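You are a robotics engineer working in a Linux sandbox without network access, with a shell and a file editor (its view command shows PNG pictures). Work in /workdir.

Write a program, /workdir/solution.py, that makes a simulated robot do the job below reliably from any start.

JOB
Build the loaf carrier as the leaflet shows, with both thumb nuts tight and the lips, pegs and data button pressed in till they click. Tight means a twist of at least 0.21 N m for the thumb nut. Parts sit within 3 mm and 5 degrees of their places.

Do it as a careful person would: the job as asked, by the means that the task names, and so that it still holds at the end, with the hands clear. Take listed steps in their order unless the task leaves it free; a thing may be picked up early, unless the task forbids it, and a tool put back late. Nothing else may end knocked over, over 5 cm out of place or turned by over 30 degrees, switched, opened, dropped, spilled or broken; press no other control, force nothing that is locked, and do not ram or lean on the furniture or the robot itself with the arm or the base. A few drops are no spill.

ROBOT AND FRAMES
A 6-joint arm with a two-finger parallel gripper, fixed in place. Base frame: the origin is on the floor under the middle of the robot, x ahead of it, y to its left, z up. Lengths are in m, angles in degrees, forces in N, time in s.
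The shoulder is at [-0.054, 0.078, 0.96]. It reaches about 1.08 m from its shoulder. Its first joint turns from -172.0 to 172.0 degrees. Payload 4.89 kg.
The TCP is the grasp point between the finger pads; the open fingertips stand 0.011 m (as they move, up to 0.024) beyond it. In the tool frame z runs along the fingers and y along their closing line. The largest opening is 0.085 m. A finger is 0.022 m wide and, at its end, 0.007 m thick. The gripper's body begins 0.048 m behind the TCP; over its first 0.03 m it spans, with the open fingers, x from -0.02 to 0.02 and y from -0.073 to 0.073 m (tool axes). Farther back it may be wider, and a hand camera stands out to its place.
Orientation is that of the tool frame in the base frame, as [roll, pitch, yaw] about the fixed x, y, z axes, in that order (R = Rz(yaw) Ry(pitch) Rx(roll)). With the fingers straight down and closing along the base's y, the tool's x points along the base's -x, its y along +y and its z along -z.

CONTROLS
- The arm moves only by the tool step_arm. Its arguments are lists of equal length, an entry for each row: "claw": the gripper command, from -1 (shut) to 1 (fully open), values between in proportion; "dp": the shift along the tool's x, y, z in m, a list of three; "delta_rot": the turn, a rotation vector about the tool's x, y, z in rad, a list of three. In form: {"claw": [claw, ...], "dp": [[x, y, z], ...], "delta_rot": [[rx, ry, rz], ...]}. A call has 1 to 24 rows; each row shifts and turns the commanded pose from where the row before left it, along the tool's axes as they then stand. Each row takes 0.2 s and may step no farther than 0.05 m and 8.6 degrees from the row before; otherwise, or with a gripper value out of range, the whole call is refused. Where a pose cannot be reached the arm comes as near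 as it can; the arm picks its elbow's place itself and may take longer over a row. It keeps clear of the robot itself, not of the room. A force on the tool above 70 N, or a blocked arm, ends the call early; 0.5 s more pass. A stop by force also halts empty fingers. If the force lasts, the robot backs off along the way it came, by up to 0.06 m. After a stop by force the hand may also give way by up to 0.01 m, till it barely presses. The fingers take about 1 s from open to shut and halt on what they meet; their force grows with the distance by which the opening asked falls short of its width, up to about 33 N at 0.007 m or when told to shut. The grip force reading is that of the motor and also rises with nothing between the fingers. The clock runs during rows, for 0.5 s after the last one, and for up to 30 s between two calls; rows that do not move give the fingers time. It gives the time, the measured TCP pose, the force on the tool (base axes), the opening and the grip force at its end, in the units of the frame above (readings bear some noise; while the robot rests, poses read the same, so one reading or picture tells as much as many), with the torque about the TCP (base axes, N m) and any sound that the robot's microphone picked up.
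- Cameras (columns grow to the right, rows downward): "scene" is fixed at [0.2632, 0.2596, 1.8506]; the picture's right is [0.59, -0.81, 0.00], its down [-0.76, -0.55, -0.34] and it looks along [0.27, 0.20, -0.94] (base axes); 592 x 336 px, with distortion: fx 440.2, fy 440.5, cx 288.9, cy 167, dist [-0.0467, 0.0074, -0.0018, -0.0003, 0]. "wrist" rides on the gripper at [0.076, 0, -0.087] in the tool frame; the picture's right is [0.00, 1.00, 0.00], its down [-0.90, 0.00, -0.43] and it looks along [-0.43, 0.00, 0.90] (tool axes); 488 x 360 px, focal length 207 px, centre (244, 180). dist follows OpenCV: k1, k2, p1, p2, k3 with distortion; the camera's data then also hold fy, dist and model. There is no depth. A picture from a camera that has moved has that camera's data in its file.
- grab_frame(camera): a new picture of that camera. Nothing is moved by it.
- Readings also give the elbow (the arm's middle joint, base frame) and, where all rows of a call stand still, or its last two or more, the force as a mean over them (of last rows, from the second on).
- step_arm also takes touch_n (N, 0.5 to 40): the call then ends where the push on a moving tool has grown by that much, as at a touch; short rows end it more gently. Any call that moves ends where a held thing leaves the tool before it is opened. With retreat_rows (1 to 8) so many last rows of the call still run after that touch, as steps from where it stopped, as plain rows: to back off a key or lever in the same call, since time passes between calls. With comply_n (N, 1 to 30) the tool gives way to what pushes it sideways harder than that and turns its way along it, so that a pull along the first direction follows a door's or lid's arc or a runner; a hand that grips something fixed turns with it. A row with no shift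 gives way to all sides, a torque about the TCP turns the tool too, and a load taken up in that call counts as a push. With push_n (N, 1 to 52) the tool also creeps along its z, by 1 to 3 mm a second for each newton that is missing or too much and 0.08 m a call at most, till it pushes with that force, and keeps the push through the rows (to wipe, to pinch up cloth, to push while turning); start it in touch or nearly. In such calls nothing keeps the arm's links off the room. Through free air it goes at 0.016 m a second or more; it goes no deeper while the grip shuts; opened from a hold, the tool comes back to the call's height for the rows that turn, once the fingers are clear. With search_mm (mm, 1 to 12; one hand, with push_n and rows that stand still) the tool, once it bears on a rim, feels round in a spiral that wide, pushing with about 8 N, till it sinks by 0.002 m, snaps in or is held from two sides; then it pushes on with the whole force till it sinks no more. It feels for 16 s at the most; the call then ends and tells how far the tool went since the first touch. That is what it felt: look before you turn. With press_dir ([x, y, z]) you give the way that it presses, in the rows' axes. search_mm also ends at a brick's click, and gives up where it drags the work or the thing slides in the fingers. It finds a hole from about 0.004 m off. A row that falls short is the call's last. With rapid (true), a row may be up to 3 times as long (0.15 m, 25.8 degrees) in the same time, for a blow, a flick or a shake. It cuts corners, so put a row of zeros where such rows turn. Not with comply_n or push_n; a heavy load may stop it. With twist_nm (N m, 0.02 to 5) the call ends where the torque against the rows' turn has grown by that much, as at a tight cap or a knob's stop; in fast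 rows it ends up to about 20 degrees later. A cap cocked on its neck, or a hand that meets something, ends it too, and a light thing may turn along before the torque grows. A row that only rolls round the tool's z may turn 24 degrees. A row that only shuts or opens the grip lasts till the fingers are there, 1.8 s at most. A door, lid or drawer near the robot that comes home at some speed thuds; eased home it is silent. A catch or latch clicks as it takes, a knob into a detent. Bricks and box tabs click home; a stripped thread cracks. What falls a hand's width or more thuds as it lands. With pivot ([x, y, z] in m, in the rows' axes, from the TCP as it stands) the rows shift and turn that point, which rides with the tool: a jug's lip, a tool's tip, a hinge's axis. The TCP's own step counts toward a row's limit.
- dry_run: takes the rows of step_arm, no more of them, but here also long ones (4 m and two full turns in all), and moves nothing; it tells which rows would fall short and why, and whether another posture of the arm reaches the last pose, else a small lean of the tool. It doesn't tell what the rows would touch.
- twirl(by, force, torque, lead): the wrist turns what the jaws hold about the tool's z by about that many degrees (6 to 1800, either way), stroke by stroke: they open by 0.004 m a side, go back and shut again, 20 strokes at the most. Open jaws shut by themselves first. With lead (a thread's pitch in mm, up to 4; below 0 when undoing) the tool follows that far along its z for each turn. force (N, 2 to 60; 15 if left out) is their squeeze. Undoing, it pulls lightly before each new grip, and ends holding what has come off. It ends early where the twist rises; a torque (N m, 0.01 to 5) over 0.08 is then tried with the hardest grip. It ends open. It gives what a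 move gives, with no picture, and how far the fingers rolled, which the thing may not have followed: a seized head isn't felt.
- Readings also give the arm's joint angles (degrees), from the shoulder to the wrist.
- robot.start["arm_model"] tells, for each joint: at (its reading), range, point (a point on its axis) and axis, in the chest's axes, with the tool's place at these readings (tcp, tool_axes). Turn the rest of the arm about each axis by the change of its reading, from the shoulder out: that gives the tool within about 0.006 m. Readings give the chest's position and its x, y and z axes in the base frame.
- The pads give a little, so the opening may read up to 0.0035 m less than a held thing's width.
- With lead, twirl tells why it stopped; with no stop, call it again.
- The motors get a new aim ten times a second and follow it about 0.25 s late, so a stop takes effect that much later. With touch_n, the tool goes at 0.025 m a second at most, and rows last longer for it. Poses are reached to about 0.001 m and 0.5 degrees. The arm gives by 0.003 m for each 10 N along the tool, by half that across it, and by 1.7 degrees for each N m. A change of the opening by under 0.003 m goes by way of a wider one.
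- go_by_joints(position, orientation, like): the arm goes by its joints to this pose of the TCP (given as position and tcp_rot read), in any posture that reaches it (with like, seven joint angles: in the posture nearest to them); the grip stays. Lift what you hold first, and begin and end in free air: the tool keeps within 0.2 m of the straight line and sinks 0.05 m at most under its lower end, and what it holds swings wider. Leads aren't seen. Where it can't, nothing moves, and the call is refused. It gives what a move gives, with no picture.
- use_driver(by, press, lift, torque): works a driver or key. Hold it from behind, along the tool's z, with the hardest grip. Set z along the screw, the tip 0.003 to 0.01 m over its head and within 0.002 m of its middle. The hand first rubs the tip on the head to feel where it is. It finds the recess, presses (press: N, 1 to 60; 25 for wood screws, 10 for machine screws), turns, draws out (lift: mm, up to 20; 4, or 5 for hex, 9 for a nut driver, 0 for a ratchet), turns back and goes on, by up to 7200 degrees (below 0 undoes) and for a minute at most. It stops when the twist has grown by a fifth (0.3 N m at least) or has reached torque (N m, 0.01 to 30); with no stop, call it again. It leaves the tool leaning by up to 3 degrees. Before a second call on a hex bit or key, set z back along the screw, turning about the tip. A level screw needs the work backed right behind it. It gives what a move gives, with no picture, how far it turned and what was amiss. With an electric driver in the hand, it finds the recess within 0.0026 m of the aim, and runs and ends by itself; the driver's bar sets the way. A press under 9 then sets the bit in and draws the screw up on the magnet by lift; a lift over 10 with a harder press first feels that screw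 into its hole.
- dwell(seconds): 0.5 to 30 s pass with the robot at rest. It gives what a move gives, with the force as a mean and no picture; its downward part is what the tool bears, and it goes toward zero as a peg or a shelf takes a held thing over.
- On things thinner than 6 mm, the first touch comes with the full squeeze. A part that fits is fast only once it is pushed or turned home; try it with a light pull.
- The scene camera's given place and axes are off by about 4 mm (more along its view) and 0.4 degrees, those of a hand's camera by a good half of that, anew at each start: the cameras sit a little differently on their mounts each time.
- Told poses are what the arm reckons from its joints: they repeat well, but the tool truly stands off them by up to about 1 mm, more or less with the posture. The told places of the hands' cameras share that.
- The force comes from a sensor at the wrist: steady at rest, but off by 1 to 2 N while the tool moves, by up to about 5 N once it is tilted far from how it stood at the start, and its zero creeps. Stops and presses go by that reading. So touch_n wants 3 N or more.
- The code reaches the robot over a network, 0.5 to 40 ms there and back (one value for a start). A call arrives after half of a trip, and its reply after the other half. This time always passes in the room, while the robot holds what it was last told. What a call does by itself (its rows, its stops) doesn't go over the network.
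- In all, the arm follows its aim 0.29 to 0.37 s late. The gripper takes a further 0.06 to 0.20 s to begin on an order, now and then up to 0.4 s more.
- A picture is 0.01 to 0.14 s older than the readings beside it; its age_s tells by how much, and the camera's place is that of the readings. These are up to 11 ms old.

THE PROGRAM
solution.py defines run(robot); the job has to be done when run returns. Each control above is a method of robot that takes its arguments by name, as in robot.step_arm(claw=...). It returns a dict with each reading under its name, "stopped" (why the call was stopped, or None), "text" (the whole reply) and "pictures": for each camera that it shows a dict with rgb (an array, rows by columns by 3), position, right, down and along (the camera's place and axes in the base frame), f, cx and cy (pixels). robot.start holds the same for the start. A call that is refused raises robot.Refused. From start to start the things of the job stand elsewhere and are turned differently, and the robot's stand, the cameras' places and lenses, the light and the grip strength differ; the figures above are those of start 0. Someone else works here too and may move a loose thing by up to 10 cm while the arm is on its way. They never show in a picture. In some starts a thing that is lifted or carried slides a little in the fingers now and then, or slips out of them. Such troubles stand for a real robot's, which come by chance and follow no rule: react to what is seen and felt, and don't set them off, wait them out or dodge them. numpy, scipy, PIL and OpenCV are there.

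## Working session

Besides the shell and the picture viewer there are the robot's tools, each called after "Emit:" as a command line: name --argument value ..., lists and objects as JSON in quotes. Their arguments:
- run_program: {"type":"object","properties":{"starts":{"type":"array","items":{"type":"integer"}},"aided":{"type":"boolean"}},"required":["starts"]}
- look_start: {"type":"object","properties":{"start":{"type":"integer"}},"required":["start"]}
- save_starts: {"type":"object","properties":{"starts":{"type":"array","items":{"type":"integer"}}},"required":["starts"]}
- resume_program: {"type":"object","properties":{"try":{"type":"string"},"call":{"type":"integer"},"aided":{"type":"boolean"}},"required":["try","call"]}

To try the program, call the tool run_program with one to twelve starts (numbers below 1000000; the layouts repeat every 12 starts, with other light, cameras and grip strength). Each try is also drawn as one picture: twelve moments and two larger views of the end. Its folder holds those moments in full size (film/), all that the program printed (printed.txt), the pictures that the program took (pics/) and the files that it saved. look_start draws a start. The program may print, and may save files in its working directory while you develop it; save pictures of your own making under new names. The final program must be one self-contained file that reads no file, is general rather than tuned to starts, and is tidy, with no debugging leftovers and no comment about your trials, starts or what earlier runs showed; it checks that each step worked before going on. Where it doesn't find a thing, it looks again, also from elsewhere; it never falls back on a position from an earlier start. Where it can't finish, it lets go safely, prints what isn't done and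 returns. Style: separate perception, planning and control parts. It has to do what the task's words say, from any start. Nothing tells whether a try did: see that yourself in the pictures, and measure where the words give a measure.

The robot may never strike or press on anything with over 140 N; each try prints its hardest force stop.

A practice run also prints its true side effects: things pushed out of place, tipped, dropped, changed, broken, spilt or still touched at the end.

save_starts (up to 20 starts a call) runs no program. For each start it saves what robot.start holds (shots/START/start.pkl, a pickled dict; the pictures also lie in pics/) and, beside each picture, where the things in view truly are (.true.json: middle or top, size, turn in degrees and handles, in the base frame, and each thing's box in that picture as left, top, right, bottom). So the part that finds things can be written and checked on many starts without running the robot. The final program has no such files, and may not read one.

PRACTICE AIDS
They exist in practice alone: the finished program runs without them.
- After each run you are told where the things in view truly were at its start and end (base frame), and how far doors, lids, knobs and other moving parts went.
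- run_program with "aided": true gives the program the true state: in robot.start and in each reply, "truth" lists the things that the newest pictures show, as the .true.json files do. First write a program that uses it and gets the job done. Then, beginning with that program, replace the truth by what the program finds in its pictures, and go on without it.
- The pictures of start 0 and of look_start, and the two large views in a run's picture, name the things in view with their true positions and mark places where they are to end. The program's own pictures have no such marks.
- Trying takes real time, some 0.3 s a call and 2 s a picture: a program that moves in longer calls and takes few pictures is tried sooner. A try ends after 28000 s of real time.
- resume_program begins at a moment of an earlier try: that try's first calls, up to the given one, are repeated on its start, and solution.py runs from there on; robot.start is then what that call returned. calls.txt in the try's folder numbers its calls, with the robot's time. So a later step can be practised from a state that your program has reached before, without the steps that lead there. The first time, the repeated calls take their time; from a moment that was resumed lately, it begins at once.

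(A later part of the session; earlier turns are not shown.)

```bash
cd /workdir && cat src/80_job.py src/90_run.py devrun.py lg.sh seg.sh
```

```text
# ======================================================================
# Control, part 4: looking round
# ======================================================================

HIGH = 1.15             # the hand is above everything on the bench at this height

# Views as (x, y) from the floor's middle, distance, yaw and lean.
TOUR = [(-0.08, -0.5, 0.3, -90, 0), (-0.16, -0.4, 0.3, 0, 0), (0.1, -0.36, 0.32, 0, 5),
        (-0.03, -0.17, 0.25, -90, 0), (-0.16, -0.13, 0.25, 0, 0), (-0.06, -0.08, 0.22, 170, 0),
        (-0.06, 0.08, 0.22, 150, 15), (-0.03, 0.17, 0.25, 90, 10), (-0.01, 0, 0.22, 0, 40),
        (0.1, 0.1, 0.3, 0, 15), (-0.16, 0.14, 0.25, 0, 0), (-0.13, 0.42, 0.32, 30, 15)]
FLOOR_VIEWS = [(0, 0.12, 0.27, 0, 25), (0, -0.12, 0.27, 0, 25), (0, 0, 0.33, 0, 0)]


class Scout:
    """Takes the camera to where it can see what is needed."""

    def __init__(self, hand):
        self.hand, self.eyes, self.scene = hand, hand.eyes, hand.scene
        self.planner, self.rounds = hand.planner, itertools.count()

    def views(self, stations):
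        """Pictures from (target, distance, yaw, lean), in the order that suits the arm."""
        hand, here = self.hand, self.hand.arm.aim[:3, 3]
        if np.linalg.norm(stations[-1][0] - here) < np.linalg.norm(stations[0][0] - here):
            stations = stations[::-1]
        opening, views = None if hand.load else FULL_OPENING, []
        for station in stations:
            space = hand.space(opening)
            tool = self.planner.vantage(space, *station)
            if tool is not None and space.route(hand.arm.aim, tool):
                hand.go(tool, opening)
                views.append(self.eyes.look())
        return views

    def from_above(self, swing=0):
        return self.views([(turn(Z, a + swing / 4) @ (0.74, 0, BENCH_Z), 0.52, a + 90 - swing, 0)
                           for a in (-22, 3, 28, 53)])

    def round_floor(self, stations, swing=0):
        T = self.scene.floor.T
        return self.views([(apply(T, (x, y, 0)), distance, heading(T[:3, 0]) + yaw + swing, lean)
                           for x, y, distance, yaw, lean in stations])

    def close_by(self, point):
        outward = heading(point - self.planner.chain.base) + 25 * (next(self.rounds) % 3 - 1)
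        return self.views([(point, 0.3, outward - 70, 0), (point, 0.19, outward, 20),
                           (point, 0.19, outward + 80, 15)])

    def survey(self):
        """Finds the large things, the camera's seat and then the small parts."""
        hand, eyes = self.hand, self.eyes
        first = [eyes.look()]
        hand.arm.straight(hand.arm.level_with(max(HIGH, hand.arm.aim[2, 3])), 0.03)
        views = []
        for swing in (0, 45, -45):
            views += self.from_above(swing)
            missing = eyes.find_fixtures(views)
            if not missing:
                break
        if set(missing) - {'leaflet'}:
            raise Trouble(f'not found: {", ".join(missing)}')
        views += first + self.round_floor(TOUR)
        eyes.calibrate(views)
        self.make_sure(eyes.find_missing(views))

    def make_sure(self, things):
        """Takes a closer look at those parts that were not seen well or lie askew."""
        for thing in things:
            if thing in self.scene.things and (thing.match < GOOD_MATCH or rank(thing) % 1):
                self.eyes.reconsider(thing, self.close_by(thing.middle))

    def search(self):
        """Looks all over the bench for missing parts, from other sides each time."""
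        swing = (0, 50, -50)[next(self.rounds) % 3]
        self.make_sure(self.eyes.find_missing(self.round_floor(TOUR, swing) + self.from_above(swing)))

    def locate_floor(self):
        eyes = self.eyes
        views = self.round_floor(FLOOR_VIEWS)
        match, T = eyes.track_floor(views, 0.012, 3), self.scene.floor.T
        if match < GOOD_MATCH and eyes.find_floor(views + self.from_above()):
            views = self.round_floor(FLOOR_VIEWS)
            if eyes.track_floor(views, 0.006, 1.5) < match:
                self.scene.set_floor(T)
        return views

    def review(self, point):
        """Looks again at everything round a point where something went wrong."""
        point = np.array([point[0], point[1], min(point[2], LOW + 0.02)])
        near_floor = inside_rim(self.scene.floor, point[:2]) > -0.05
        views = (self.locate_floor() if near_floor else []) + self.close_by(point)
        for thing in list(self.scene.things):
            if (thing.kind in PLACES and thing.grip is None
                    and thing.solids().distance([point])[0] < (0.1 if thing.place is None else 0.03)):
                self.eyes.reconsider(thing, views)
        self.make_sure(self.eyes.find_missing(views, 0.42))

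    def inspect_carrier(self):
        """Checks that all mounted parts are still in their seats."""
        views = self.locate_floor()
        for thing in self.scene.mounted():
            height = self.eyes.height(thing, nearest_views(views, thing.middle, 3))
            if height is None or height > SEATED:
                self.eyes.reconsider(thing, views + self.close_by(thing.middle))


# ======================================================================
# The job
# ======================================================================

class Job:
    """Builds the carrier in the leaflet's order and sorts out what goes wrong."""

    def __init__(self, robot):
        self.scene, self.arm = Scene(), Arm(robot)
        self.planner = Planner(Chain(robot.start), self.scene.things)
        self.strategy = Strategy(self.planner, self.scene)
        self.hand = Hand(self.arm, Eyes(robot, self.arm, self.scene), self.planner, self.scene)
        self.scout = Scout(self.hand)

    def build(self):
        kinds = list(PLACES)
        self.scout.survey()
        self.mount(kinds[:1])
        self.persist(self.bring_floor_near, 6)
        for thing in self.scene.loose(*STUBBY):
            self.persist(lambda: self.bring_out(thing), 2)
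        self.mount(kinds[:kinds.index('rail')], inspect=True)
        self.mount(kinds[:kinds.index('nut')])
        self.persist(self.bring_floor_near, 6)
        self.mount(kinds, inspect=True)

    def mount(self, kinds, inspect=False):
        """Gets all parts of some kinds mounted and fast, in their order."""
        for kind in kinds:
            if not self.persist(lambda: self.advance(kind), 2 * len(PLACES[kind]) + 12):
                raise Trouble(f'giving up on the {kind}')
        if inspect:
            self.persist(lambda: self.scout.inspect_carrier() or True, 2)
            self.mount(kinds)

    def persist(self, step, limit):
        """Repeats a step till it reports that all is done. Tells whether it has."""
        trouble = None
        for _ in range(limit):
            try:
                if trouble or self.hand.load:
                    self.recover(trouble and trouble.where)
                trouble = None
                if step():
                    return True
            except Trouble as setback:
                print(f'Setback: {setback}.')
                trouble = setback
        return False

    def recover(self, where):
        hand = self.hand
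        hand.take_stock()
        if where is not None:
            self.scout.review(where)
        if hand.load:
            hand.tries += 1
            self.unload([hand.site] if hand.site and hand.tries == 1 else [])

    def unload(self, sites):
        """Takes the held part to the first site that will do, or else sets it aside."""
        hand, thing = self.hand, self.hand.load
        sites = sites + self.strategy.parking_sites(thing)[max(hand.tries - 2, 0):]
        for site in sites:
            if self.planner.drop(thing, thing.grip, self.arm.opening, site):
                return hand.deliver(site)
        hand.put_down(self.strategy.emptiest_spot(thing))

    # ---- steps: each does one thing, or tells that nothing is left to do ----

    def advance(self, kind):
        scene = self.scene
        unfastened = [t for t in scene.mounted(kind) if not t.fast]
        if unfastened:
            self.hand.fasten(unfastened[0])
        elif not scene.free_places(kind):
            return True
        elif scene.missing(kind):
            self.scout.search()
        else:
            move = self.strategy.toward_carrier(kind)
            if move is None:
                for thing in scene.loose(kind):
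                    thing.failed.clear()
                raise Trouble(f'no way to take a {kind}', scene.one(kind).middle)
            self.hand.carry(move)
        return False

    def bring_floor_near(self):
        drag = self.strategy.drag()
        if drag is None:
            return True
        move = next(filter(None, map(self.strategy.parking, self.strategy.in_floors_way())), None)
        if move:
            self.hand.carry(move)
        else:
            self.hand.pull_floor(drag)
            self.scout.locate_floor()
        return False

    def bring_out(self, thing):
        """Moves a small part aside now if the carrier would be in the way of it later."""
        if thing in self.scene.things and self.strategy.shut_in_later(thing):
            move = self.strategy.parking(thing)
            if move:
                self.hand.carry(move)
        return True

    def finish(self):
        """Lets go of whatever is still held, takes the hand clear and reports."""
        hand = self.hand
        if hand.load:
            hand.site = None
            self.persist(lambda: True, 4)
        if hand.load:
            self.arm.held = None
            self.arm.straight(self.arm.level_with(BENCH_Z), 0.004, touch_n=4)
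            hand.let_go(self.arm.tool @ hand.load.grip)
            hand.back_off()
        hand.rise(max(HIGH - self.arm.aim[2, 3], 0.0))
        undone = {kind: len(places) - sum(t.fast for t in self.scene.mounted(kind))
                  for kind, places in PLACES.items()}
        left = ', '.join(f'{count} x {kind}' for kind, count in undone.items() if count)
        print(f'Not mounted and fast: {left}.' if left else 'The loaf carrier is built.')


def run(robot):
    job = Job(robot)
    try:
        job.build()
    except (Trouble, robot.Refused) as trouble:
        print(f'Stopping: {trouble}.')
    finally:
        job.finish()
import time as _time, traceback as _tb
np.set_printoptions(suppress=True, linewidth=220)
class Logged:
    def __init__(s, r): s.r, s.start, s.Refused, s.n, s.truth, s.t = r, r.start, r.Refused, 0, r.start.get('truth'), 0
    def __getattr__(s, name):
        def call(**k):
            r = getattr(s.r, name)(**k); s.n += 1
            if r.get('truth') and name == 'grab_frame': s.truth = r['truth']
            if name == 'grab_frame': print('  #%d pic' % s.n); return r
            s.t = r['t']
            opt = ' '.join('%s=%s' % (a, round(b, 3)) for a, b in k.items() if a not in ('claw', 'dp', 'delta_rot'))
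            st = (r['stopped'] or '').replace("the force on the tool changed by as much as was asked; the commanded pose now lies on the row's line, as far along as the tool got", 'touch')
            ex = ' '.join('%s=%s' % (a, r[a]) for a in ('heard', 'fingers rolled', 'strokes') if a in r)
            if 'out of reach' in r['text']: ex += ' ' + [l for l in r['text'].split('\n') if 'out of reach' in l][0][:200]
            print('  #%d t%.0f %s%s %s %s %s F%s T%s w%.1f %s %s' % (s.n, r['t'], name[:5], len(k.get('dp', '')), opt, (np.array(r['position']) * 1000).round(1), r['tcp_rot'], r['force'], r['torque'], r['width'] * 1000, st, ex))
            return r
        return call
def _show(t):
    T = t.T if t.grip is None else t.grip
    import warnings; warnings.simplefilter('ignore')
    return '%s%s %s %s m%.2f' % (t.kind, '' if t.grip is None else '(hand)', (T[:3, 3] * 1000).round(1), Rotation.from_matrix(T[:3, :3]).as_euler('xyz', True).round(1), t.match)
def _truth(R, t):
    if not R.truth: return ''
    name = {'nut': 'thumb nut'}.get(t.kind, t.kind)
    L = [e for e in (R.truth['things'] if isinstance(R.truth, dict) else R.truth) if name in e.get('name', '') and 'centre' in e]
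    if not L: return ' TRUE none'
    mid = t.middle if t.kind != 'floor' else apply(t.T, (0, 0, 0.0625))
    key = lambda e: np.array(e['centre'])
    e = min(L, key=lambda e: np.linalg.norm(key(e) - mid))
    return ' TRUE-believed %s yaw %s tilt %s' % (((key(e) - mid) * 1000).round(1), e.get('yaw'), e.get('tilt'))
def _patch(cls, name, before=None, after=None):
    f = getattr(cls, name)
    def g(self, *a, **k):
        if before: print(before(self, *a, **k))
        t0 = _time.process_time(); r = f(self, *a, **k); dt = _time.process_time() - t0
        if after: print(after(r, self, *a, **k) + (' (%.1fs)' % dt if dt > 1.5 else ''))
        return r
    setattr(cls, name, g)
def instrument(R):
    _patch(Eyes, 'track', None, lambda r, e, t, *a: ' track ' + _show(t) + _truth(R, t))
    _patch(Eyes, 'track_floor', None, lambda r, e, *a: ' floor %.2f %s' % (r, _show(e.scene.floor)) + _truth(R, e.scene.floor))
    def ih(r, e, t, v):
        t.T = t.pose_in(v[-1]); return ' hand slid=%s %s' % (r, _show(t)) + _truth(R, t)
    _patch(Eyes, 'in_hand', lambda e, t, v: ' was ' + _show(t), ih)
    _patch(Eyes, 'height', None, lambda r, e, t, v: ' height %s %s' % (None if r is None else round(r * 1000, 1), _show(t)) + _truth(R, t))
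    _patch(Eyes, 'reconsider', None, lambda r, e, t, v: ' reconsidered %s %s' % (t in e.scene.things, _show(t)) + _truth(R, t))
    _patch(Eyes, 'find_missing', None, lambda r, e, *a: ' found ' + ' | '.join(map(_show, r)))
    _patch(Eyes, 'calibrate', None, lambda r, e, v: ' mount %s' % (difference(np.eye(4), e.mount.error) * 1000).round(1))
    _patch(Hand, 'carry', lambda h, m: '== t%.0f #%d CARRY %s -> %s cost %.1f lean %.0f open %.0f' % (R.t, R.n, _show(m.thing), m.site.base.kind if m.site.base else 'bench', m.cost, m.hold.lean, m.pick.opening * 1000))
    for n in ('press', 'tighten'): _patch(Hand, n, lambda h, t, n=n: '== t%.0f #%d %s %s' % (R.t, R.n, n.upper(), _show(t)))
    _patch(Hand, 'pull_floor', lambda h, d: '== t%.0f #%d PULL %s' % (R.t, R.n, (d.shift * 1000).round()))
    _patch(Scout, 'review', lambda h, p: '== t%.0f #%d REVIEW %s' % (R.t, R.n, (np.array(p) * 1000).round()))
    for n in ('search', 'inspect_carrier', 'locate_floor'): _patch(Scout, n, lambda h, n=n: '== t%.0f #%d %s' % (R.t, R.n, n.upper()))
    _patch(Fitter, 'lower', None, lambda r, f, *a: ' left %.1f' % (f.height * 1000))
    _patch(Fitter, 'roll_on', None, lambda r, f, *a: ' rolled %.1f' % (f.height * 1000))
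    _patch(Fitter, 'line_up', None, lambda r, f, T: ' lined %s %.2f' % (((T - f.arm.tool)[:3, 3] * 1000).round(1), gap(T, f.arm.tool)[1]))
def run(robot):
    R = Logged(robot); instrument(R)
    job = Job(R)
    try:
        job.build()
    except (Trouble, robot.Refused) as trouble:
        print(f'Stopping: {trouble}.')
    except Exception:
        print(_tb.format_exc())
    job.finish()
    print('END t%.0f calls %d' % (R.t, R.n))
#!/bin/sh
# brief log: headers and setbacks
grep -E "^(==|Setback|Stopping|Not |The loaf|END|Trace|[A-Za-z]*Error)|slid=True|thud|pop|crack|out of reach" $1/printed.txt | sed -E 's/ \[ *-?0\. +-?0\. +/ [/; s/  +/ /g' | cut -c1-${2:-130}
#!/bin/sh
# seg.sh run from to : the log between two call numbers, shortened
awk -v a=$2 -v b=$3 '/^  #[0-9]+ /{n=substr($1,2)+0} n>=a && n<=b' runs/$1/printed.txt | grep -v " pic$" | sed -E 's/stopped in row //; s/TRUE-believed/TB/; s/touch_n/tn/; s/step_/s/; s/, / /g; s/  +/ /g' | cut -c1-${4:-170}
```

```bash
cd /workdir && cat src/60_grasps.py src/65_strategy.py
```

```text
# ======================================================================
# Planning, part 2: how to hold a part and how to put it in its place
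# ======================================================================

BACK_OFF = 0.045        # the straight way along the fingers to and from a part
PULL_OUT = 0.018        # the straight lift that frees a part from its rack
HOVER = 0.02            # height of the last look over the entry
RELEASE = 0.004         # how far each finger opens to let go
ROD_OPENING = 0.03      # the opening with which a tie rod is approached
SIGHT_SLANT = 6.0       # degrees between the fingers and the middle of the camera's free view

Hold = namedtuple('Hold', 'cost tool width lean')
Pick = namedtuple('Pick', 'cost tool opening spin')
Site = namedtuple('Site', 'base goals entry')       # goals are poses on a base thing, if any
Drop = namedtuple('Drop', 'cost goal spin')
Move = namedtuple('Move', 'cost thing pick hold site')


def _holds(anchors, closings, width, bites, lean_cost, approach=-Z):
    """Tool poses in a part's frame. The pads close on an anchor and reach past it by a bite."""
    leans = [0] + [k * a for a in (7, 15, 25, 35, 45, 55, 70, 90, 120, 135, 150) for k in (1, -1)]
    holds = []
    for (anchor, cost), y, lean, bite in itertools.product(anchors, closings, leans + [180], bites):
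        z = turn(y, lean) @ approach
        tcp = np.array(anchor) - z * (fingertip_z(width) - bite)
        cost += lean_cost * abs(lean) + 300 * (bites[0] - bite)
        holds.append(Hold(cost, pose(tcp, np.stack([np.cross(y, z), y, z], 1)), width,
                          angle_between(z, -Z)))
    return holds


HOLDS = {kind: sorted(holds, key=lambda h: h.cost) for kind, holds in {
    'lip': _holds([((0, y, 0.009), 100 * abs(y)) for y in (0, -0.015, 0.015, -0.03, 0.03)],
                  [X], 0.014, (0.006, 0.003, 0.0, -0.003), 0.05)
    + _holds([((0, y, 0.008), 3) for y in (-0.03, 0.03)], [Z], 0.016, (0.0, -0.003), 0.02, -X),
    'divider': _holds([((0, 0, 0.056), 0), ((-0.024, 0, 0.05), 1), ((0.024, 0, 0.05), 1)],
                      [Y], 0.01, (0.012, 0.006), 0.02)
    + _holds([((0, 0, 0.042), 5)], [X], 0.08, (0.0, -0.003, -0.006), 0.02),
    'end plate': _holds([((0.009, 0, 0.096), 0), ((-0.004, 0, 0.098), 0.4), ((0.045, 0, 0.098), 1.5),
                         ((-0.046, 0, 0.056), 3), ((-0.053, 0, 0.063), 5), ((0, 0, 0.07), 4)],
                        [Y, -Y], 0.016, (0.016, 0.011, 0.006), 0.015)
    + [h for side in (Y, -Y) for h in
       _holds([((-0.04, 0, 0.038), 6)], [Z, -Z], 0.076, (0.0, -0.003), 0.02, side)],
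    'rod': _holds([((0, 0, 0.098), 0), ((0, 0, 0.07), 2)], [Y], 0.012,
                  (0.014, 0.005, 0.0, -0.003, -0.005), 0.05),
    'rail': _holds([((0, y, 0.004), 100 * abs(y)) for y in (0, -0.02, 0.02)],
                   [X], 0.04, (0.008, 0.004, 0.002), 0.1),
    'nut': _holds([((0, 0, 0.013), 0)], [Y], 0.032, (0.006, 0.003, 0.0, -0.003), 0.05),
    'peg': _holds([((0, 0, 0.0205), 0)], [Y], 0.02, (0.0175, 0.008, 0.004, 0.001), 0.05),
    'button': _holds([((0, 0, 0.009), 0)], [Y], 0.024, (0.006, 0.003, 0.0), 0.05),
}.items()}


@lru_cache(maxsize=None)
def symmetries(kind):
    """The motions, in a part's frame, that leave it as it is."""
    spins = range(0, 360, 15) if kind in ROUND else (0,) if kind == 'end plate' else (0, 180)
    ends = [np.eye(4)] + [pose((0, 0, RAIL_Z), turn(X, 180))] * (kind == 'rod')
    return np.array([pose(R=turn(Z, a)) @ end for end in ends for a in spins])


def backed(tool, by=BACK_OFF):
    return shifted(tool, -by * tool[:3, 2])


def aligned(grip, hold):
    """A part's pose in the tool frame once the closing pads have squared and centred it."""
    anchor = apply(hold.tool, PINCH)
    R = rotation_between(grip[:3, :3] @ hold.tool[:3, 1], Y) @ grip[:3, :3]
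    return pose(apply(grip, anchor) * (1, 0, 1) - R @ anchor, R)


def frame_of(site):
    return site.base.T if site.base else np.eye(4)


def from_above(tools, sideways):
    """Tells which tool poses point downward enough, with their closing line about level."""
    return (tools[..., 2, 2] < -0.3) & (np.abs(tools[..., 2, 1]) < sideways)


class Planner:
    """Chooses grasps and places among the things as they are believed to stand."""

    def __init__(self, chain, things):
        self.chain, self.things = chain, things

    def space(self, opening, load=None, without=()):
        return Space(self.chain, [t for t in self.things if t not in without], opening, load)

    def vantage(self, space, target, distance, yaw, lean):
        """A pose from which the camera sees a target, along a line that leans toward `yaw`."""
        changes = sorted(itertools.product((0, 1, 2, 4), (0, 1, -1, 2, -2, 4, -4), (0, 1, -1, 2, 3)),
                         key=lambda c: np.abs(c).sum())
        for farther, swing, slant in changes:
            R = facing(yaw + 20 * swing, lean + 12 * slant - SIGHT_SLANT)
            sight = facing(yaw + 20 * swing, lean + 12 * slant)[:, 2]
            tool = pose(target - (distance + 0.04 * farther) * sight - R @ CAMERA_AT, R)
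            if self.chain.spare(tool)[0] > 0.012 and space.clearance(tool, 0.03) >= 0.03:
                return tool
        return None

    def _strain(self, tools, lift):
        """A cost for poses near the end of the arm's reach (infinite beyond it), and a
        small one that keeps the last joint near the middle of its range."""
        q, spare = self.chain.joints(tools)
        for by in (-BACK_OFF * tools[:, :3, 2], lift * Z):
            moved = tools.copy()
            moved[:, :3, 3] += by
            spare = np.minimum(spare, self.chain.spare(moved))
        cost = 150 * np.maximum(0.02 - spare, 0) + 0.1 * np.abs(q[:, 5])
        cost += 3 * np.maximum(np.abs(q[:, 5]) - 2.6, 0)
        return np.where(spare > LEAST_SPARE, cost, np.inf)

    @staticmethod
    def _tightness(space, tool, way):
        """A cost for little room round the hand at a pose and on its way; infinite for none."""
        if space.clearance(tool, 0.001, False) < 0.001:
            return np.inf
        least = 0.008
        for T in [shifted(tool, 0.005 * Z)] + way:
            least = space.clearance(T, least, False)
            if least < 0.0012:
                return np.inf
        return 5 * (1 - least / 0.008) ** 2

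    def pick(self, thing, hold, bound=np.inf, skews=(0,)):
        """The best way to come at a thing for a given hold, or None."""
        spins = symmetries(thing.kind)
        spins = spins[from_above(thing.T @ spins @ hold.tool, 0.65)]
        options = [(turned(T, Z, skew, apply(T, PINCH)), skew, S)
                   for S, T in zip(spins, thing.T @ spins @ hold.tool) for skew in skews]
        if not options:
            return None
        costs = self._strain(np.array([T for T, *_ in options]), PULL_OUT)
        costs += [0.25 * abs(skew) + 0.3 * (1 + T[2, 2]) + 3 * abs(T[2, 1]) for T, skew, _ in options]
        if costs.min() >= bound:
            return None
        best, own = None, thing.solids()
        most = (FULL_OPENING - hold.width) / 2
        margins = sorted({min(m, most) for m in (0.016, 0.011, 0.008, 0.005, 0.003)}, reverse=True)
        shut = self.space(hold.width, without=[thing])
        for i in np.argsort(costs):
            tool, skew, spin = options[i]
            if costs[i] >= bound:
                break
            if any(shut.clearance(shifted(tool, h * Z), 0.001) < 0.001 for h in (0, PULL_OUT)):
                continue
            way = [backed(tool, by) for by in (0.015, 0.03, BACK_OFF)]
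            for margin in margins:
                if margin > 0.008 and not skew:
                    continue
                space = shut.opened(hold.width + 2 * margin)
                room = min(space.hand.clearance(T, own, 0.008) for T in (tool, way[0]))
                cost = costs[i] + 3 * (1 - room / 0.008) ** 2 if room > 0.002 else np.inf
                if cost < bound:
                    cost += self._tightness(space, tool, way)
                if cost < bound:
                    bound, best = cost, Pick(cost, tool, hold.width + 2 * margin, spin)
        return best

    def _drops(self, kind, grip, site):
        """The tool poses within reach that put a held part on a goal, cheapest first."""
        spins = symmetries(kind)
        tools = frame_of(site) @ np.array(site.goals)[:, None] @ spins @ inverse(grip)
        index = np.argwhere(from_above(tools, 0.2))
        tools = tools[tuple(index.T)]
        costs = self._strain(tools, site.entry + HOVER) + 0.01 * index[:, 0]
        costs += 3 * np.abs(tools[:, 2, 1])
        return [(tools[i], Drop(costs[i], site.goals[index[i, 0]], spins[index[i, 1]]))
                for i in np.argsort(costs) if np.isfinite(costs[i])]

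    def drop(self, thing, grip, width, site, bound=np.inf):
        """The best way to put a thing, held with a grip, on one of a site's goals; or None."""
        shut, best = self.space(width, without=[thing]), None
        space = shut.opened(min(width + 2 * RELEASE, FULL_OPENING))
        for tool, option in self._drops(thing.kind, grip, site):
            if option.cost >= bound:
                break
            if shut.clearance(tool, 0.001) >= 0.001:
                way = [backed(tool, by) for by in (0.02, BACK_OFF)]
                way += [shifted(tool, h * Z) for h in np.arange(site.entry + HOVER, 0.01, -0.03)]
                cost = option.cost + self._tightness(space, tool, way)
                if cost < bound:
                    bound, best = cost, option._replace(cost=cost)
        return best

    def move(self, thing, site, max_lean=180, skews=(0,), bound=np.inf):
        """The cheapest way to take a thing to a site, or None."""
        best = None
        for hold in HOLDS[thing.kind] if site.goals else ():
            if hold.cost >= bound - 0.3:
                break
            grip = inverse(hold.tool)
            if (hold.lean > max_lean + 0.1 or id(hold) in thing.failed
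                    or not self._drops(thing.kind, grip, site)):
                continue
            pick = self.pick(thing, hold, bound - hold.cost, skews)
            drop = pick and self.drop(thing, grip, hold.width, site, bound - hold.cost - pick.cost)
            if drop:
                bound = hold.cost + pick.cost + drop.cost
                best = Move(bound, thing, pick, hold, site)
        return best

    def reach_for(self, point, opening, bite, leans, without=()):
        """A pose with room round it whose fingertips reach past a point by a bite, or None."""
        space, outward = self.space(opening, without=without), heading(point - self.chain.base)
        for lean, swing in itertools.product(leans, (0, 30, -30, 60, -60, 90, -90, 135, -135)):
            R = facing(outward + swing, lean)
            tool = pose(point + (bite - fingertip_z(opening)) * R[:, 2], R)
            way = [backed(tool, by) for by in (0.015, 0.03, BACK_OFF)]
            if self._strain(tool[None], 0)[0] < 2 and self._tightness(space, tool, way) < 1.5:
                return tool
        return None

    def pull(self, scene, rod, shift):
        """A pose that takes the floor by a tie rod, as low as there is room for the pull."""
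        beside = self.space(ROD_OPENING, without=[scene.floor] + scene.mounted())
        for height, lean in itertools.product((0.03, 0.06, 0.134), (0, 15, 30, 45)):
            tool = self.reach_for(apply(scene.floor.T, rod + height * Z), ROD_OPENING, 0.008, [lean])
            if tool is not None and beside.passes(Space.line(tool, shifted(tool, shift)), 0.004):
                return tool
        return None

    def over_nut(self, T, yaw=None):
        """The pose that turns a nut at T."""
        yaw = heading(T[:3, 3] - self.chain.base) if yaw is None else yaw
        return pose(apply(T, HOLDS['nut'][0].tool[:3, 3]), facing(yaw))


# ======================================================================
# Planning, part 3: what to move next, and where to
# ======================================================================

MAX_LEAN = {'lip': 35, 'divider': 45, 'end plate': 55, 'rod': 55, 'rail': 15, 'nut': 0,
            'peg': 55, 'button': 55}
EASY = 4.0              # the cost of a move that is not worth preparing for
SKEWS = (0, 5, -5, 10, -10, 15, -15, 20, -20, 30, -30)
GYRATION = 0.044        # m^2; how the floor shares a pull between sliding and turning

Drag = namedtuple('Drag', 'rod shift poses')


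def rank(thing):
    """The quarter turns that a part needs to be upright; half a turn more if it leans."""
    up = thing.T[2, :3]
    if thing.kind in ROUND:
        up = np.array([np.hypot(*up[:2]), 0, abs(up[2]) if thing.kind == 'rod' else up[2]])
    angle, turns = min((angle_between(up, way), turns) for way, turns in RESTS[thing.kind] + [(Z, 0)])
    return turns + 0.5 * (angle > 6)


def dragged(T, point, shift, step=0.004):
    """The floor's poses while one of its points is pulled along a straight line."""
    count = int(np.linalg.norm(shift) / step) + 1
    for _ in range(count):
        side = np.cross(Z, T[:3, :3] @ point)
        spin = side @ shift / count / (GYRATION + side @ side)
        T = shifted(turned(T, Z, np.degrees(spin)), shift / count - spin * side)
        yield T


class Strategy:
    """Decides on the next move."""

    def __init__(self, planner, scene):
        self.planner, self.scene, self.chain = planner, scene, planner.chain

    @staticmethod
    def carrier(scene, kind):
        return Site(scene.floor, scene.free_places(kind), ENTRY[kind])

    def toward_carrier(self, kind):
        """A move that mounts a part of a kind or prepares for that; None if there is none."""
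        site, hard = self.carrier(self.scene, kind), []
        things = sorted(self.scene.loose(kind), key=lambda t: (len(t.failed), rank(t), self._far(t.p)))
        for thing in self.scene.loose(*PLACES):
            if inside_rim(self.scene.floor, thing.middle[:2]) > -0.003 and thing.middle[2] > LOW:
                move = thing.kind == kind and self._mounting(thing, site) or self.parking(thing)
                if move:
                    return move
        for thing in things:
            move = self._mounting(thing, site)
            if move and move.cost < EASY:
                return move
            hard += [move] if move else []
        best = min(hard, key=lambda m: m.cost, default=None)
        if best and best.cost < 2 * EASY:
            return best
        in_the_way = (other for thing in things for other in self.burdens(thing) or self.neighbours(thing))
        return (next(filter(None, map(self.parking, in_the_way)), None) or best
                or next(filter(None, map(self.parking, things)), None))

    def _mounting(self, thing, site):
        if self.burdens(thing) or (thing.kind == 'nut' and rank(thing)):
            return None
        return self.planner.move(thing, site, MAX_LEAN[thing.kind])

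    def _far(self, point):
        return np.linalg.norm((point - self.chain.base)[:2])

    def _small(self, without):
        return [t for t in self.scene.loose('lip', 'rod', *STUBBY) if t is not without]

    def burdens(self, thing):
        """The small parts that lie on a thing."""
        lifted = Thing(thing.kind, shifted(thing.T, 0.006 * Z))
        return [t for t in self._small(thing) if t.middle[2] > thing.middle[2]
                and overlap(t, [lifted]) > overlap(t, [thing]) + 0.0015]

    def neighbours(self, thing):
        """The small parts so near a thing that they may be in the fingers' way."""
        return [t for t in self._small(thing) if t.kind != 'rod'
                and thing.solids().distance(apply(t.T, t.shape.skin)).min() < 0.025]

    # ---- setting parts aside --------------------------------------------

    def parking(self, thing):
        """A move to a place where a part is easier to take, or None."""
        for skews, site in itertools.product(((0,), SKEWS), self.parking_sites(thing)):
            move = self.planner.move(thing, site, skews=skews)
            if move:
                return move
        return None

    def parking_sites(self, thing):
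        """Empty slots of its rack, then free spots of the bench; the more upright the sooner."""
        rack, slots = self.scene.free_slots(thing.kind)
        near = [T for T in slots if self._far(apply(rack.T, T[:3, 3])) < max(0.88, self._far(thing.p) - 0.09)]
        sites = [Site(rack, near, min(ENTRY[thing.kind], 0.012))] if near else []
        spots = self.free_spots(thing)
        for turns in range(3 if thing.grip is not None else int(np.ceil(rank(thing))) + 1):
            ups = [up for up, r in RESTS[thing.kind] if r == turns]
            goals = [resting(thing.kind, up, spot, yaw) for spot in spots for up in ups
                     for yaw in ((0,) if is_upright_round(thing.kind, up) else range(0, 360, 45))]
            if turns:
                goals = list(itertools.islice((T for T in goals if self._can_right(thing, T)), 8))
            sites += [Site(None, goals, 0.0)] if goals else []
        return sites

    def _can_right(self, thing, T):
        """Tells whether a part that rests at T can be taken with the lean for a quarter turn."""
        there = Thing(thing.kind, T)
        planner = Planner(self.chain, [t for t in self.scene.things if t is not thing])
        holds = [h for h in HOLDS[thing.kind] if abs(h.lean - 45) < 1 or rank(there) > 1]
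        return any(planner.pick(there, hold, EASY) for hold in holds[:40])

    def free_spots(self, thing, least=0.02):
        """Spots of the bench within easy reach that have room round them now and later."""
        scene = self.scene
        size = np.linalg.norm(thing.shape.skin - thing.shape.middle, axis=1).max()
        points = scene.bench.mean(axis=0)[0] + grid((0.6, 0.02), (1.0, 0.02))
        reach = np.linalg.norm(points - self.chain.base[:2], axis=1)
        points = points[(reach > 0.36) & (reach < 0.78)]
        points = points[[within(scene.bench, p) > size + 0.035 for p in points]]
        solids = Solids.join([t.solids() for t in scene.things if t is not thing] + [self.swept()])
        room = np.min([solids.distance(np.column_stack([points, np.full(len(points), z)]))
                       for z in (LOW, LOW + 0.05)], axis=0) - size
        merit = np.minimum(room, 0.09) - 0.04 * np.linalg.norm(points - thing.middle[:2], axis=1)
        spots = []
        for i in np.argsort(-merit):
            if room[i] > least and len(spots) < 4 and all(np.linalg.norm(points[i] - s) > 0.06
                                                          for s in spots):
                spots.append(points[i])
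        return spots

    def emptiest_spot(self, thing):
        return next(iter(self.free_spots(thing, -1.0)), thing.middle[:2])

    # ---- looking ahead --------------------------------------------------

    def _upright_reach(self, point):
        return self.chain.spare(pose(point, facing(heading(point - self.chain.base))))[0]

    def _nut_reach(self, floor):
        """The reach to spare for turning each nut from straight above."""
        return [self._upright_reach(apply(floor, np.add(p, (0, 0, 0.03 + BACK_OFF)))) for p in PLACES['nut']]

    def drag(self):
        """How to pull the floor by a tie rod till both are within reach; None if they are."""
        floor = self.scene.floor
        now = self._nut_reach(floor.T)
        if min(now) > 0.006:
            return None
        rod = np.array(PLACES['nut'][np.argmin(now)]) * (1, 1, 0)
        fixed = Solids.join(t.solids() for t in self.scene.loose(*FIXTURES[1:], 'rest'))
        rim = floor.shape.solids.subset([0]).skin(0.01)
        wanted = min(0.006, fixed.distance(apply(floor.T, rim)).min() - 0.001)
        best, least = None, np.inf
        for angle in range(100, 261, 10):
            way, poses = floor.T[:3, :3] @ turn(Z, angle) @ X, []
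            for T in dragged(floor.T, rod, 0.14 * way):
                if fixed.distance(apply(T, rim)).min() < wanted:
                    break
                poses.append(T)
                shift, spin = gap(floor.T, T)
                cost = shift + 0.002 * spin + 20 * max(0.013 - min(self._nut_reach(T)), 0)
                if cost < least:
                    best, least = Drag(rod, apply(T, rod) - apply(floor.T, rod), list(poses)), cost
        return best

    def swept(self):
        """The room that the floor takes up on its way to where it is to end."""
        drag, plate = self.drag(), SHAPES['floor'].solids.subset([0])
        return Solids.join(plate.moved(T) for T in (drag.poses if drag else ()))

    def in_floors_way(self):
        swept = self.swept()
        return [t for t in self._small(None) if t.p[2] < LOW - 0.002
                and swept.distance(apply(t.T, t.shape.skin)).min() < 0.012]

    def shut_in_later(self, thing):
        """Tells whether a nut, peg or button will be hard to mount once the fence stands."""
        kinds = ('lip', 'divider', 'end plate', 'rod', 'rail')
        later = Scene([t for t in self.scene.things if t.kind not in kinds and t.place is None])
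        for kind in kinds:
            later.things += [Thing(kind, self.scene.floor.T @ pose(p)) for p in PLACES[kind]]
        planner, site = Planner(self.chain, later.things), self.carrier(later, thing.kind)
        if rank(thing) and thing.kind == 'nut':
            site = Site(None, [resting('nut', Z, spot) for spot in self.free_spots(thing)], 0.0)
            return planner.move(thing, site, bound=2 * EASY) is None
        return planner.move(thing, site, MAX_LEAN[thing.kind], bound=1.5 * EASY) is None
```

```bash
cd /workdir && ./lg.sh runs/017_start0 120 | head -80
```

```text
== t73 #36 CARRY lip [519.8 297.7 740. ] [-15.4] m0.80 -> floor cost 0.7 lean 0 open 24
== t129 #71 CARRY lip [400.3 694.9 739.9] [3.3] m0.83 -> floor cost 0.2 lean 0 open 30
Setback: the lip does not look as expected.
== t132 #73 REVIEW [400. 698. 748.]
== t145 #79 CARRY lip [488. 654.5 739.6] [-88.2] m0.91 -> floor cost 1.3 lean 0 open 30
 hand slid=True lip(hand) [-9. -0.7 37.7] [171. -0.1 90. ] m0.64 TRUE-believed [-9. 0.4 10.9] yaw 2.0 tilt 0
 hand slid=True lip(hand) [-0.7 -1.3 27.1] [-179.5 -0. 89.8] m0.84 TRUE-believed [-1.8 -0.5 0.4] yaw 90.0 tilt 9
== t174 #96 CARRY lip [397.3 744.4 741.5] [2.3] m0.85 -> floor cost 1.0 lean 7 open 30
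== t207 #119 CARRY peg [608.5 197.4 746.7] [-0.] m0.67 -> rod rack cost 0.1 lean 0 open 36
== t233 #135 PULL [-23. -14. -0.]
== t251 #144 LOCATE_FLOOR
== t260 #150 CARRY divider [490.4 728.7 756.1] [0.8] m0.60 -> floor cost 0.1 lean 0 open 26
== t285 #165 CARRY divider [491.6 809.1 756. ] [0.2] m0.78 -> floor cost 0.6 lean 15 open 26
== t315 #182 CARRY end plate [661.2 730.1 744. ] [-0.1] m0.00 -> floor cost 0.5 lean 25 open 32
== t348 #199 CARRY end plate [661. 809.5 744. ] [0.8] m0.00 -> floor cost 3.5 lean 55 open 32
 hand slid=True end plate(hand) [65.5 0.2 82.5] [-179.6 -51.6 179.8] m0.47 TRUE-believed [-19.1 0.4 0.1] yaw -90.0 tilt 
Setback: the end plate does not go in.
== t426 #255 REVIEW [636. 620. 756.]
== t426 #255 LOCATE_FLOOR
Setback: the end plate does not go in.
== t526 #325 REVIEW [639. 620. 756.]
== t526 #325 LOCATE_FLOOR
 hand slid=True end plate(hand) [57.9 0.4 94.9] [-179.6 -41.9 -179.6] m0.39 TRUE-believed [-17.9 -0.3 -0.5] yaw -90.0 ti
== t570 #347 CARRY end plate [827.6 -64.3 740. ] [0.6] m0.78 -> floor cost 0.2 lean 7 open 32
Setback: the end plate jams on its tie rod.
== t602 #366 REVIEW [638. 621. 756.]
== t602 #366 LOCATE_FLOOR
Setback: the end plate jams on its tie rod.
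== t649 #389 REVIEW [638. 621. 756.]
== t649 #389 LOCATE_FLOOR
== t693 #410 CARRY end plate [836.6 -64.5 740. ] [0.1] m0.89 -> floor cost 0.2 lean 7 open 32
Setback: the end plate jams on its tie rod.
== t727 #433 REVIEW [638. 621. 756.]
== t727 #433 LOCATE_FLOOR
Setback: the end plate jams on its tie rod.
== t771 #456 REVIEW [638. 621. 757.]
== t771 #456 LOCATE_FLOOR
== t813 #476 CARRY end plate [836.7 -63.6 740. ] [-0.1] m0.89 -> floor cost 0.2 lean 7 open 32
Setback: the end plate jams on its tie rod.
== t858 #507 REVIEW [638. 621. 757.]
== t858 #507 LOCATE_FLOOR
Setback: the end plate jams on its tie rod.
== t914 #539 REVIEW [638. 621. 757.]
== t914 #539 LOCATE_FLOOR
== t955 #559 CARRY end plate [837.1 -63.2 740. ] [-0.4] m0.90 -> floor cost 0.2 lean 7 open 32
Setback: the end plate does not go in.
== t1034 #613 REVIEW [638. 621. 757.]
== t1034 #613 LOCATE_FLOOR
 hand slid=True end plate(hand) [ 21.2 -0.7 109. ] [-179.9 -4.3 179.7] m0.59 TRUE-believed [ 3.3 0.8 -8.7] yaw -87.0 til
 hand slid=True end plate(hand) [ 12.7 -1.1 118.8] [-179.8 -0.6 179.8] m0.84 TRUE-believed [-2.2 1. -0.1] yaw -87.0 tilt
== t1086 #639 CARRY rod [614.8 21. 756. ] [0.2] m0.72 -> floor cost 0.0 lean 0 open 28
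 hand slid=True rod(hand) [-27.3 -0.5 103.8] [ 179.9 13.8 -180. ] m0.51 TRUE-believed [-14.6 3.9 -2.3] yaw -90.0 tilt 0
Setback: the rod is not seen in its place.
== t1156 #686 REVIEW [693. 460. 815.]
== t1156 #686 LOCATE_FLOOR
== t1176 #698 CARRY rod [616.5 78.5 756. ] [0.2] m0.69 -> floor cost 0.0 lean 0 open 28
 hand slid=True rod(hand) [-29.3 -0.3 99.9] [ 179.9 16. -180. ] m0.46 TRUE-believed [-15.3 0.6 -4.7] yaw -90.0 tilt 0
Setback: the rod does not go in.
== t1268 #761 REVIEW [693. 460. 757.]
== t1268 #761 LOCATE_FLOOR
== t1352 #818 CARRY rod [615.4 138.2 756.1] [0.2] m0.60 -> floor cost 0.0 lean 0 open 28
 hand slid=True rod(hand) [-29.3 -0.3 102.6] [ 180. 16. -180.] m0.51 TRUE-believed [-15.4 1. -4.4] yaw -90.0 tilt 0
== t1418 #865 CARRY rod [676.2 20.6 756. ] [0.2] m0.67 -> floor cost 0.0 lean 0 open 28
 hand slid=True rod(hand) [-27.4 -0.4 98.2] [ 179.9 16.2 -180. ] m0.52 TRUE-believed [-11.2 3.4 -8.6] yaw -90.0 tilt 0
== t1483 #916 CARRY rod [676.1 78.5 756. ] [0.2] m0.67 -> floor cost 0.0 lean 0 open 28
 hand slid=True rod(hand) [-30.5 -0.3 102.7] [ 180. 15.7 -180. ] m0.47 TRUE-believed [-15.4 0.6 -5. ] yaw -90.0 tilt 0
== t1555 #967 CARRY rod [675.9 137. 756. ] [0.2] m0.63 -> floor cost 0.1 lean 0 open 28
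== t1579 #982 CARRY rod [480.6 368.2 772.1] [ -0. 89. -83.8] m0.59 -> floor cost 2.5 lean 25 open 28
Setback: the rod does not look as expected.
== t1587 #985 REVIEW [486. 313. 773.]
== t1598 #991 CARRY rod [564.7 167.4 754.9] [180. 89.8 0.2] m0.51 -> rod rack cost 10.0 lean 70 open 28
Setback: the rod does not look as expected.
== t1606 #993 REVIEW [511. 167. 755.]
== t1616 #999 CARRY rod [571.8 154.4 762.4] [ 0.1 -90. 0. ] m0.32 -> floor cost 11.5 lean 55 open 28
Setback: the rod is not between the fingers.
== t1629 #1006 REVIEW [483. 162. 784.]
== t1640 #1012 CARRY rod [568.8 155.3 762.4] [-90. -75. 90.] m0.32 -> floor cost 10.5 lean 55 open 28
Setback: the rod is not between the fingers.
== t1653 #1019 REVIEW [450. 169. 783.]
== t1665 #1025 CARRY rod [568.6 154.8 762.4] [-90. -60. 89.9] m0.37 -> floor cost 11.0 lean 55 open 28
```

```bash
cd /workdir && ./seg.sh 017_start0 639 690 190 | head -70; cat dv.py; ls runs/017_start0/pics | head -5; ls runs/017_start0/pics | wc -l
```

```text
 floor 0.84 floor [647.9 425.3 756.7] [-0. -0. 2.6] m0.00 TB [-0.9 1.7 -0.2] yaw -87.0 tilt 0
 height 0.0 end plate [639.1 621.1 756.7] [-0. -0. 2.6] m0.87 TB [-1.1 1.9 0.3] yaw -87.0 tilt 0
== t1086 #639 CARRY rod [614.8 21. 756. ] [ 0. -0. 0.2] m0.72 -> floor cost 0.0 lean 0 open 28
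 #640 t1091 s22 [616.5 20.8 911.1] [-179.8 -0.1 165.5] F[0.6 0.1 0.7] T[-0.03 0.1 0.0] w28.4 
 track rod [616.3 20.2 756. ] [ 0. -0. -14.8] m0.61 TB [-1.3 1.8 -0. ] yaw -90.0 tilt 0
 #642 t1092 s2 [615.5 20.4 898.2] [179.8 0.2 165.0] F[0.8 -0.1 0.0] T[0.0 0.11 0.0] w28.4 
 #643 t1094 s7 tn=8 [616.1 20.4 863.5] [179.8 0.2 165.0] F[0.4 0.3 0.3] T[-0.05 0.07 0.0] w28.4 
 #644 t1096 s1 [616.1 20.4 863.5] [179.8 0.2 165.0] F[0.5 0.5 0.3] T[-0.04 0.08 0.0] w12.0 
 #645 t1098 s6 [615.9 20.4 882. ] [179.8 0.2 165.0] F[1.0 0.1 -0.1] T[-0.02 0.16 -0.03] w12.0 
 was rod(hand) [ 0.1 -0. 107.5] [180. -0.2 180. ] m0.61
 hand slid=True rod(hand) [-27.3 -0.5 103.8] [ 179.9 13.8 -180. ] m0.51 TB [-14.6 3.9 -2.3] yaw -90.0 tilt 0
 #647 t1103 s23 [691.9 458.9 894.1] [180.0 -13.5 -147.5] F[1.2 0.2 -0.6] T[-0.03 0.16 -0.01] w12.0 
 was rod(hand) [-27.3 -0.5 103.8] [ 179.9 13.8 -180. ] m0.51
 hand slid=False rod(hand) [-27.3 -0.7 103.6] [ 179.8 14.1 -180. ] m0.51 TB [-12.8 -7.3 0.9] yaw -43.0 tilt 14
 floor 0.80 floor [649. 426. 756.7] [-0. -0. 2.7] m0.00 TB [-2. 0.9 -0.2] yaw -87.0 tilt 0
 #649 t1105 s3 [693.3 459.9 878.7] [180.0 -13.7 -147.5] F[0.9 0.4 -0.9] T[-0.07 0.13 -0.01] w12.0 
 #650 t1106 s2 [692.6 459.3 878.5] [-180.0 -14.2 -147.5] F[1.4 -0.1 -0.4] T[0.02 0.19 -0.04] w12.0 
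 lined [-0.5 0.4 0.4] 0.32
 #651 t1108 s11 tn=7 [692.6 459.3 871.7] [-180.0 -14.2 -147.5] F[0.8 -0.1 0.1] T[0.05 0.1 -0.03] w12.0 7: touch 
 left 7.8
 #652 t1110 s8 tn=10 [693.4 459.9 871.5] [-180.0 -14.2 -147.5] F[1.3 0.1 0.4] T[0.02 0.15 -0.04] w12.0 5: touch 
 left 7.6
 #653 t1110 s2 [692.4 459.5 878.2] [180.0 -14.2 -147.6] F[0.7 0.2 -1.1] T[-0.04 0.11 -0.04] w12.0 
 #654 t1111 s1 [691.7 458.7 878.9] [-180.0 -14.2 -147.5] F[1.0 0.3 -1.6] T[-0.07 0.16 -0.02] w12.0 
 #655 t1113 s11 tn=7 [692. 458.7 871.5] [-180.0 -14.2 -147.5] F[1.4 0.4 0.7] T[-0.04 0.19 -0.02] w12.0 8: touch 
 left 7.6
 #656 t1115 s7 tn=10 [692.1 458.7 871.2] [-180.0 -14.2 -147.5] F[1.6 0.9 0.6] T[-0.07 0.19 -0.03] w12.0 5: touch 
 left 7.3
 #657 t1116 s2 [691.2 459.3 878.4] [-180.0 -14.2 -147.5] F[1.1 0.7 -0.6] T[-0.09 0.16 -0.04] w12.0 
 #658 t1117 s1 [693.7 460. 878.3] [180.0 -14.2 -147.6] F[0.8 0.3 -0.7] T[-0.04 0.11 -0.03] w12.0 
 #659 t1119 s11 tn=7 [694.3 460.7 870.8] [-180.0 -14.2 -147.5] F[1.4 0.6 0.0] T[-0.05 0.17 -0.02] w12.0 8: touch 
 left 6.9
 #660 t1120 s7 tn=10 [694.7 460.9 870.5] [-180.0 -14.2 -147.5] F[1.1 0.3 0.6] T[0.01 0.12 -0.02] w12.0 5: touch 
 left 6.6
 #661 t1121 s2 [693.8 460.3 878.5] [-180.0 -14.2 -147.5] F[1.3 0.8 -0.8] T[-0.12 0.18 -0.03] w12.0 
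 #662 t1122 s1 [691.1 460.7 878.6] [-180.0 -14.2 -147.5] F[1.6 0.9 -1.1] T[-0.13 0.24 -0.03] w12.0 
 #663 t1124 s11 tn=7 [691.1 460.8 870.5] [-180.0 -14.2 -147.5] F[1.0 0.8 0.2] T[-0.08 0.11 -0.01] w12.0 8: touch 
 left 6.6
 #664 t1126 s7 tn=10 [691.7 461.1 870. ] [-180.0 -14.2 -147.5] F[1.2 0.8 0.5] T[-0.09 0.16 -0.02] w12.0 5: touch 
 left 6.1
 #665 t1127 s2 [691.3 460.7 878.6] [-180.0 -14.2 -147.5] F[1.1 0.6 -0.6] T[-0.09 0.14 -0.02] w12.0 
 #666 t1128 s1 [693.5 458.2 878.6] [-180.0 -14.2 -147.6] F[0.8 0.8 -0.4] T[-0.11 0.11 -0.02] w12.0 
 #667 t1130 s11 tn=7 [693.3 458.2 869.7] [-180.0 -14.2 -147.5] F[1.6 0.4 0.4] T[-0.03 0.19 -0.03] w12.0 8: touch 
 left 5.8
 #668 t1132 s7 tn=10 [694. 458.6 869.6] [-180.0 -14.2 -147.5] F[1.5 0.6 0.8] T[-0.04 0.2 -0.03] w12.0 5: touch 
 left 5.7
 #669 t1133 s2 [693.1 458.1 878.3] [-180.0 -14.2 -147.6] F[1.0 -0.2 -1.2] T[0.02 0.16 -0.05] w12.0 
 #670 t1133 s1 [692.8 462. 878.2] [-180.0 -14.2 -147.5] F[1.4 0.1 -0.7] T[0.0 0.19 -0.04] w12.0 
 #671 t1136 s11 tn=7 [693.1 461.8 869.4] [-180.0 -14.2 -147.5] F[1.1 0.4 -0.4] T[-0.05 0.14 -0.03] w12.0 9: touch 
 left 5.5
 #672 t1137 s6 tn=10 [693.5 462. 869. ] [-180.0 -14.2 -147.5] F[1.5 0.4 0.8] T[-0.04 0.22 -0.02] w12.0 5: touch 
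 left 5.1
 #673 t1138 s2 [693.5 461.8 878.7] [-180.0 -14.2 -147.5] F[1.1 0.6 -0.6] T[-0.08 0.15 -0.03] w12.0 
 #674 t1139 s1 [695.2 459.3 878.4] [-180.0 -14.2 -147.6] F[1.9 0.1 -0.8] T[-0.02 0.26 -0.05] w12.0 
 #675 t1141 s11 tn=7 [695.4 459.6 868.8] [-180.0 -14.2 -147.5] F[1.8 0.4 0.0] T[-0.03 0.23 -0.04] w12.0 9: touch 
 left 4.9
 #676 t1143 s6 tn=10 [695.9 459.9 868.5] [-180.0 -14.2 -147.5] F[1.8 0.7 0.6] T[-0.08 0.23 -0.02] w12.0 5: touch 
 left 4.6
 #677 t1144 s2 [695. 459.2 878.6] [-180.0 -14.2 -147.6] F[0.9 0.0 -0.9] T[0.0 0.13 -0.05] w12.0 
 #678 t1145 s1 [690.7 460.1 878.7] [-180.0 -14.2 -147.6] F[1.0 0.3 -0.3] T[-0.03 0.12 -0.04] w12.0 
 #679 t1147 s11 tn=7 [690.9 460.3 868.6] [180.0 -14.2 -147.5] F[1.1 0.6 0.3] T[-0.06 0.15 -0.01] w12.0 9: touch 
 left 4.7
 #680 t1149 s6 tn=10 [691.2 460.4 868.2] [180.0 -14.2 -147.5] F[1.3 0.2 0.7] T[0.0 0.2 -0.04] w12.0 5: touch 
 left 4.3
 #681 t1150 s2 [691.3 460.3 878.3] [180.0 -14.2 -147.5] F[1.1 0.4 -1.3] T[-0.06 0.17 -0.03] w12.0 
 #682 t1150 s1 [692.9 457.8 878.2] [180.0 -14.2 -147.5] F[1.5 0.4 -1.1] T[-0.06 0.22 -0.02] w12.0 
 #683 t1153 s11 tn=7 [693.2 457.9 867.8] [180.0 -14.2 -147.5] F[1.2 0.6 0.5] T[-0.05 0.14 -0.01] w12.0 10: touch 
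 left 3.9
 #684 t1154 s1 [693.3 457.9 867.9] [180.0 -14.2 -147.5] F[1.4 0.7 -0.3] T[-0.09 0.2 0.0] w19.6 
 #685 t1156 s6 [701.7 464.1 910.8] [180.0 -14.2 -147.5] F[1.4 0.6 -0.5] T[-0.08 0.2 -0.03] w19.6 
from core import *
np.set_printoptions(suppress=True,linewidth=200)
import core, json, glob
from dev import load_cam, sheet
CIT=pose((0.0756,0,-0.0866),np.stack([(0,1,0),unit((-0.9029,0,-0.4299)),unit((-0.4299,0,0.9029))],1))
def load_views(pat,mount,opening=0.0853):
    out=[]
    for f in (sorted(glob.glob(pat)) if isinstance(pat,str) else pat):
        v=View(load_cam(f),None,opening,mount); v.tool=v.told@inverse(CIT); v.name=f; out.append(v)
    return out
def overlay(view,things,others=(),scale=3,box=None,gam=0.8,hand=False):
    im=cv2.resize(view.rgb[:,:,::-1],None,fx=scale,fy=scale,interpolation=cv2.INTER_CUBIC); im=(255*(im/255.)**gam).astype(np.uint8)
    allp=[]
    for t in things:
        e=Edges(t,view,list(others)+list(things))
        if not len(e): continue
        e.match(1.5); px=view.project(apply(t.pose_in(view),e.local))[0]; allp.append(px)
        for p,ok,w in zip(px,e.found&(np.abs(e.offset)<0.9),e.weight):
            cv2.circle(im,tuple(np.round(((p+0.5)*scale-0.5)*8).astype(int)),8,((0,255,0) if w>0.5 else (255,255,0)) if ok else (255,0,255),-1,cv2.LINE_AA,3)
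    if hand:
        m=cv2.resize(view.hand_mask().astype(np.uint8),None,fx=scale,fy=scale,interpolation=cv2.INTER_NEAREST); cv2.drawContours(im,cv2.findContours(m,cv2.RETR_LIST,cv2.CHAIN_APPROX_SIMPLE)[0],-1,(0,255,255),1)
    if box=='auto':
        if not allp: return im[:20,:20]
        p=np.vstack(allp); box=(max(0,int(p[:,0].min())-12),max(0,int(p[:,1].min())-12),int(p[:,0].max())+12,int(p[:,1].max())+12)
    if box: im=im[box[1]*scale:box[3]*scale,box[0]*scale:box[2]*scale]
    return im
def pack(ims,W=1900,out='v/a.png'):
    rows=[];cur=[];w=0
    for im in list(ims)+[None]:
        if cur and (im is None or w+im.shape[1]>W):
            h=max(i.shape[0] for i in cur); r=np.zeros((h+4,W,3),np.uint8);x=0
            for i in cur: r[:i.shape[0],x:x+i.shape[1]]=i[:,:W];x+=i.shape[1]+4
            rows.append(r);cur=[];w=0
        if im is not None: cur.append(im);w+=im.shape[1]+4
    cv2.imwrite(out,np.vstack(rows))
def show(t):
    T=t.T if t.grip is None else t.grip
    return '%s %s %s m %.2f'%(t.kind,(T[:3,3]*1000).round(1),Rotation.from_matrix(T[:3,:3]).as_euler('xyz',True).round(2),t.match)
def mshow(m): d=difference(np.eye(4),m.error); return 'mount %s %s'%((d[:3]*1000).round(2),np.degrees(d[3:]).round(3))
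RAIL={0:(0.455,0.425),1:(0.555,0.375),2:(0.455,0.425),3:(0.505,0.375),4:(0.555,0.375),5:(0.455,0.425),6:(0.555,0.425),7:(0.455,0.375),8:(0.455,0.475),9:(0.405,0.125),10:(0.405,0.425),11:(0.405,0.425)}
FLOOR={0:(.656,.44,1),1:(.752,.403,1),2:(.65,.425,0),3:(.714,.358,1),4:(.75,.375,0),5:(.654,.462,-1),6:(.75,.406,1),7:(.65,.375,0),8:(.634,.498,2),9:(.581,.12,0),10:(.628,.431,4),11:(.636,.37,0)}
def true_world(s):
    rx,ry=RAIL[s%12];fx,fy,fa=FLOOR[s%12];o=np.array([rx,ry,0])
    W=[Thing('floor',pose((fx,fy,0.756),turn(Z,fa))),Thing('rail',pose(o+(0,0,0.752)))]
    W+=[Thing('divider',pose(o+(0.035,y,0.756))) for y in (0.305,0.385)]+[Thing('end plate',pose(o+(0.205,y,0.744))) for y in (0.305,0.385)]
    W+=[Thing('rod',pose(o+(x,y,0.756))) for x in (0.16,0.22) for y in (-0.287,-0.345,-0.403)]
    W+=[Thing('plate rack',pose(o+(0.131,0.345,0.756))),Thing('rod rack',pose(o+(0.115,-0.345,0.756))),Thing('rest',pose(o+(0,0,0.752)))]
    return W
000_scene.json
000_scene.png
000_wrist.json
000_wrist.png
001_wrist.json
496
```

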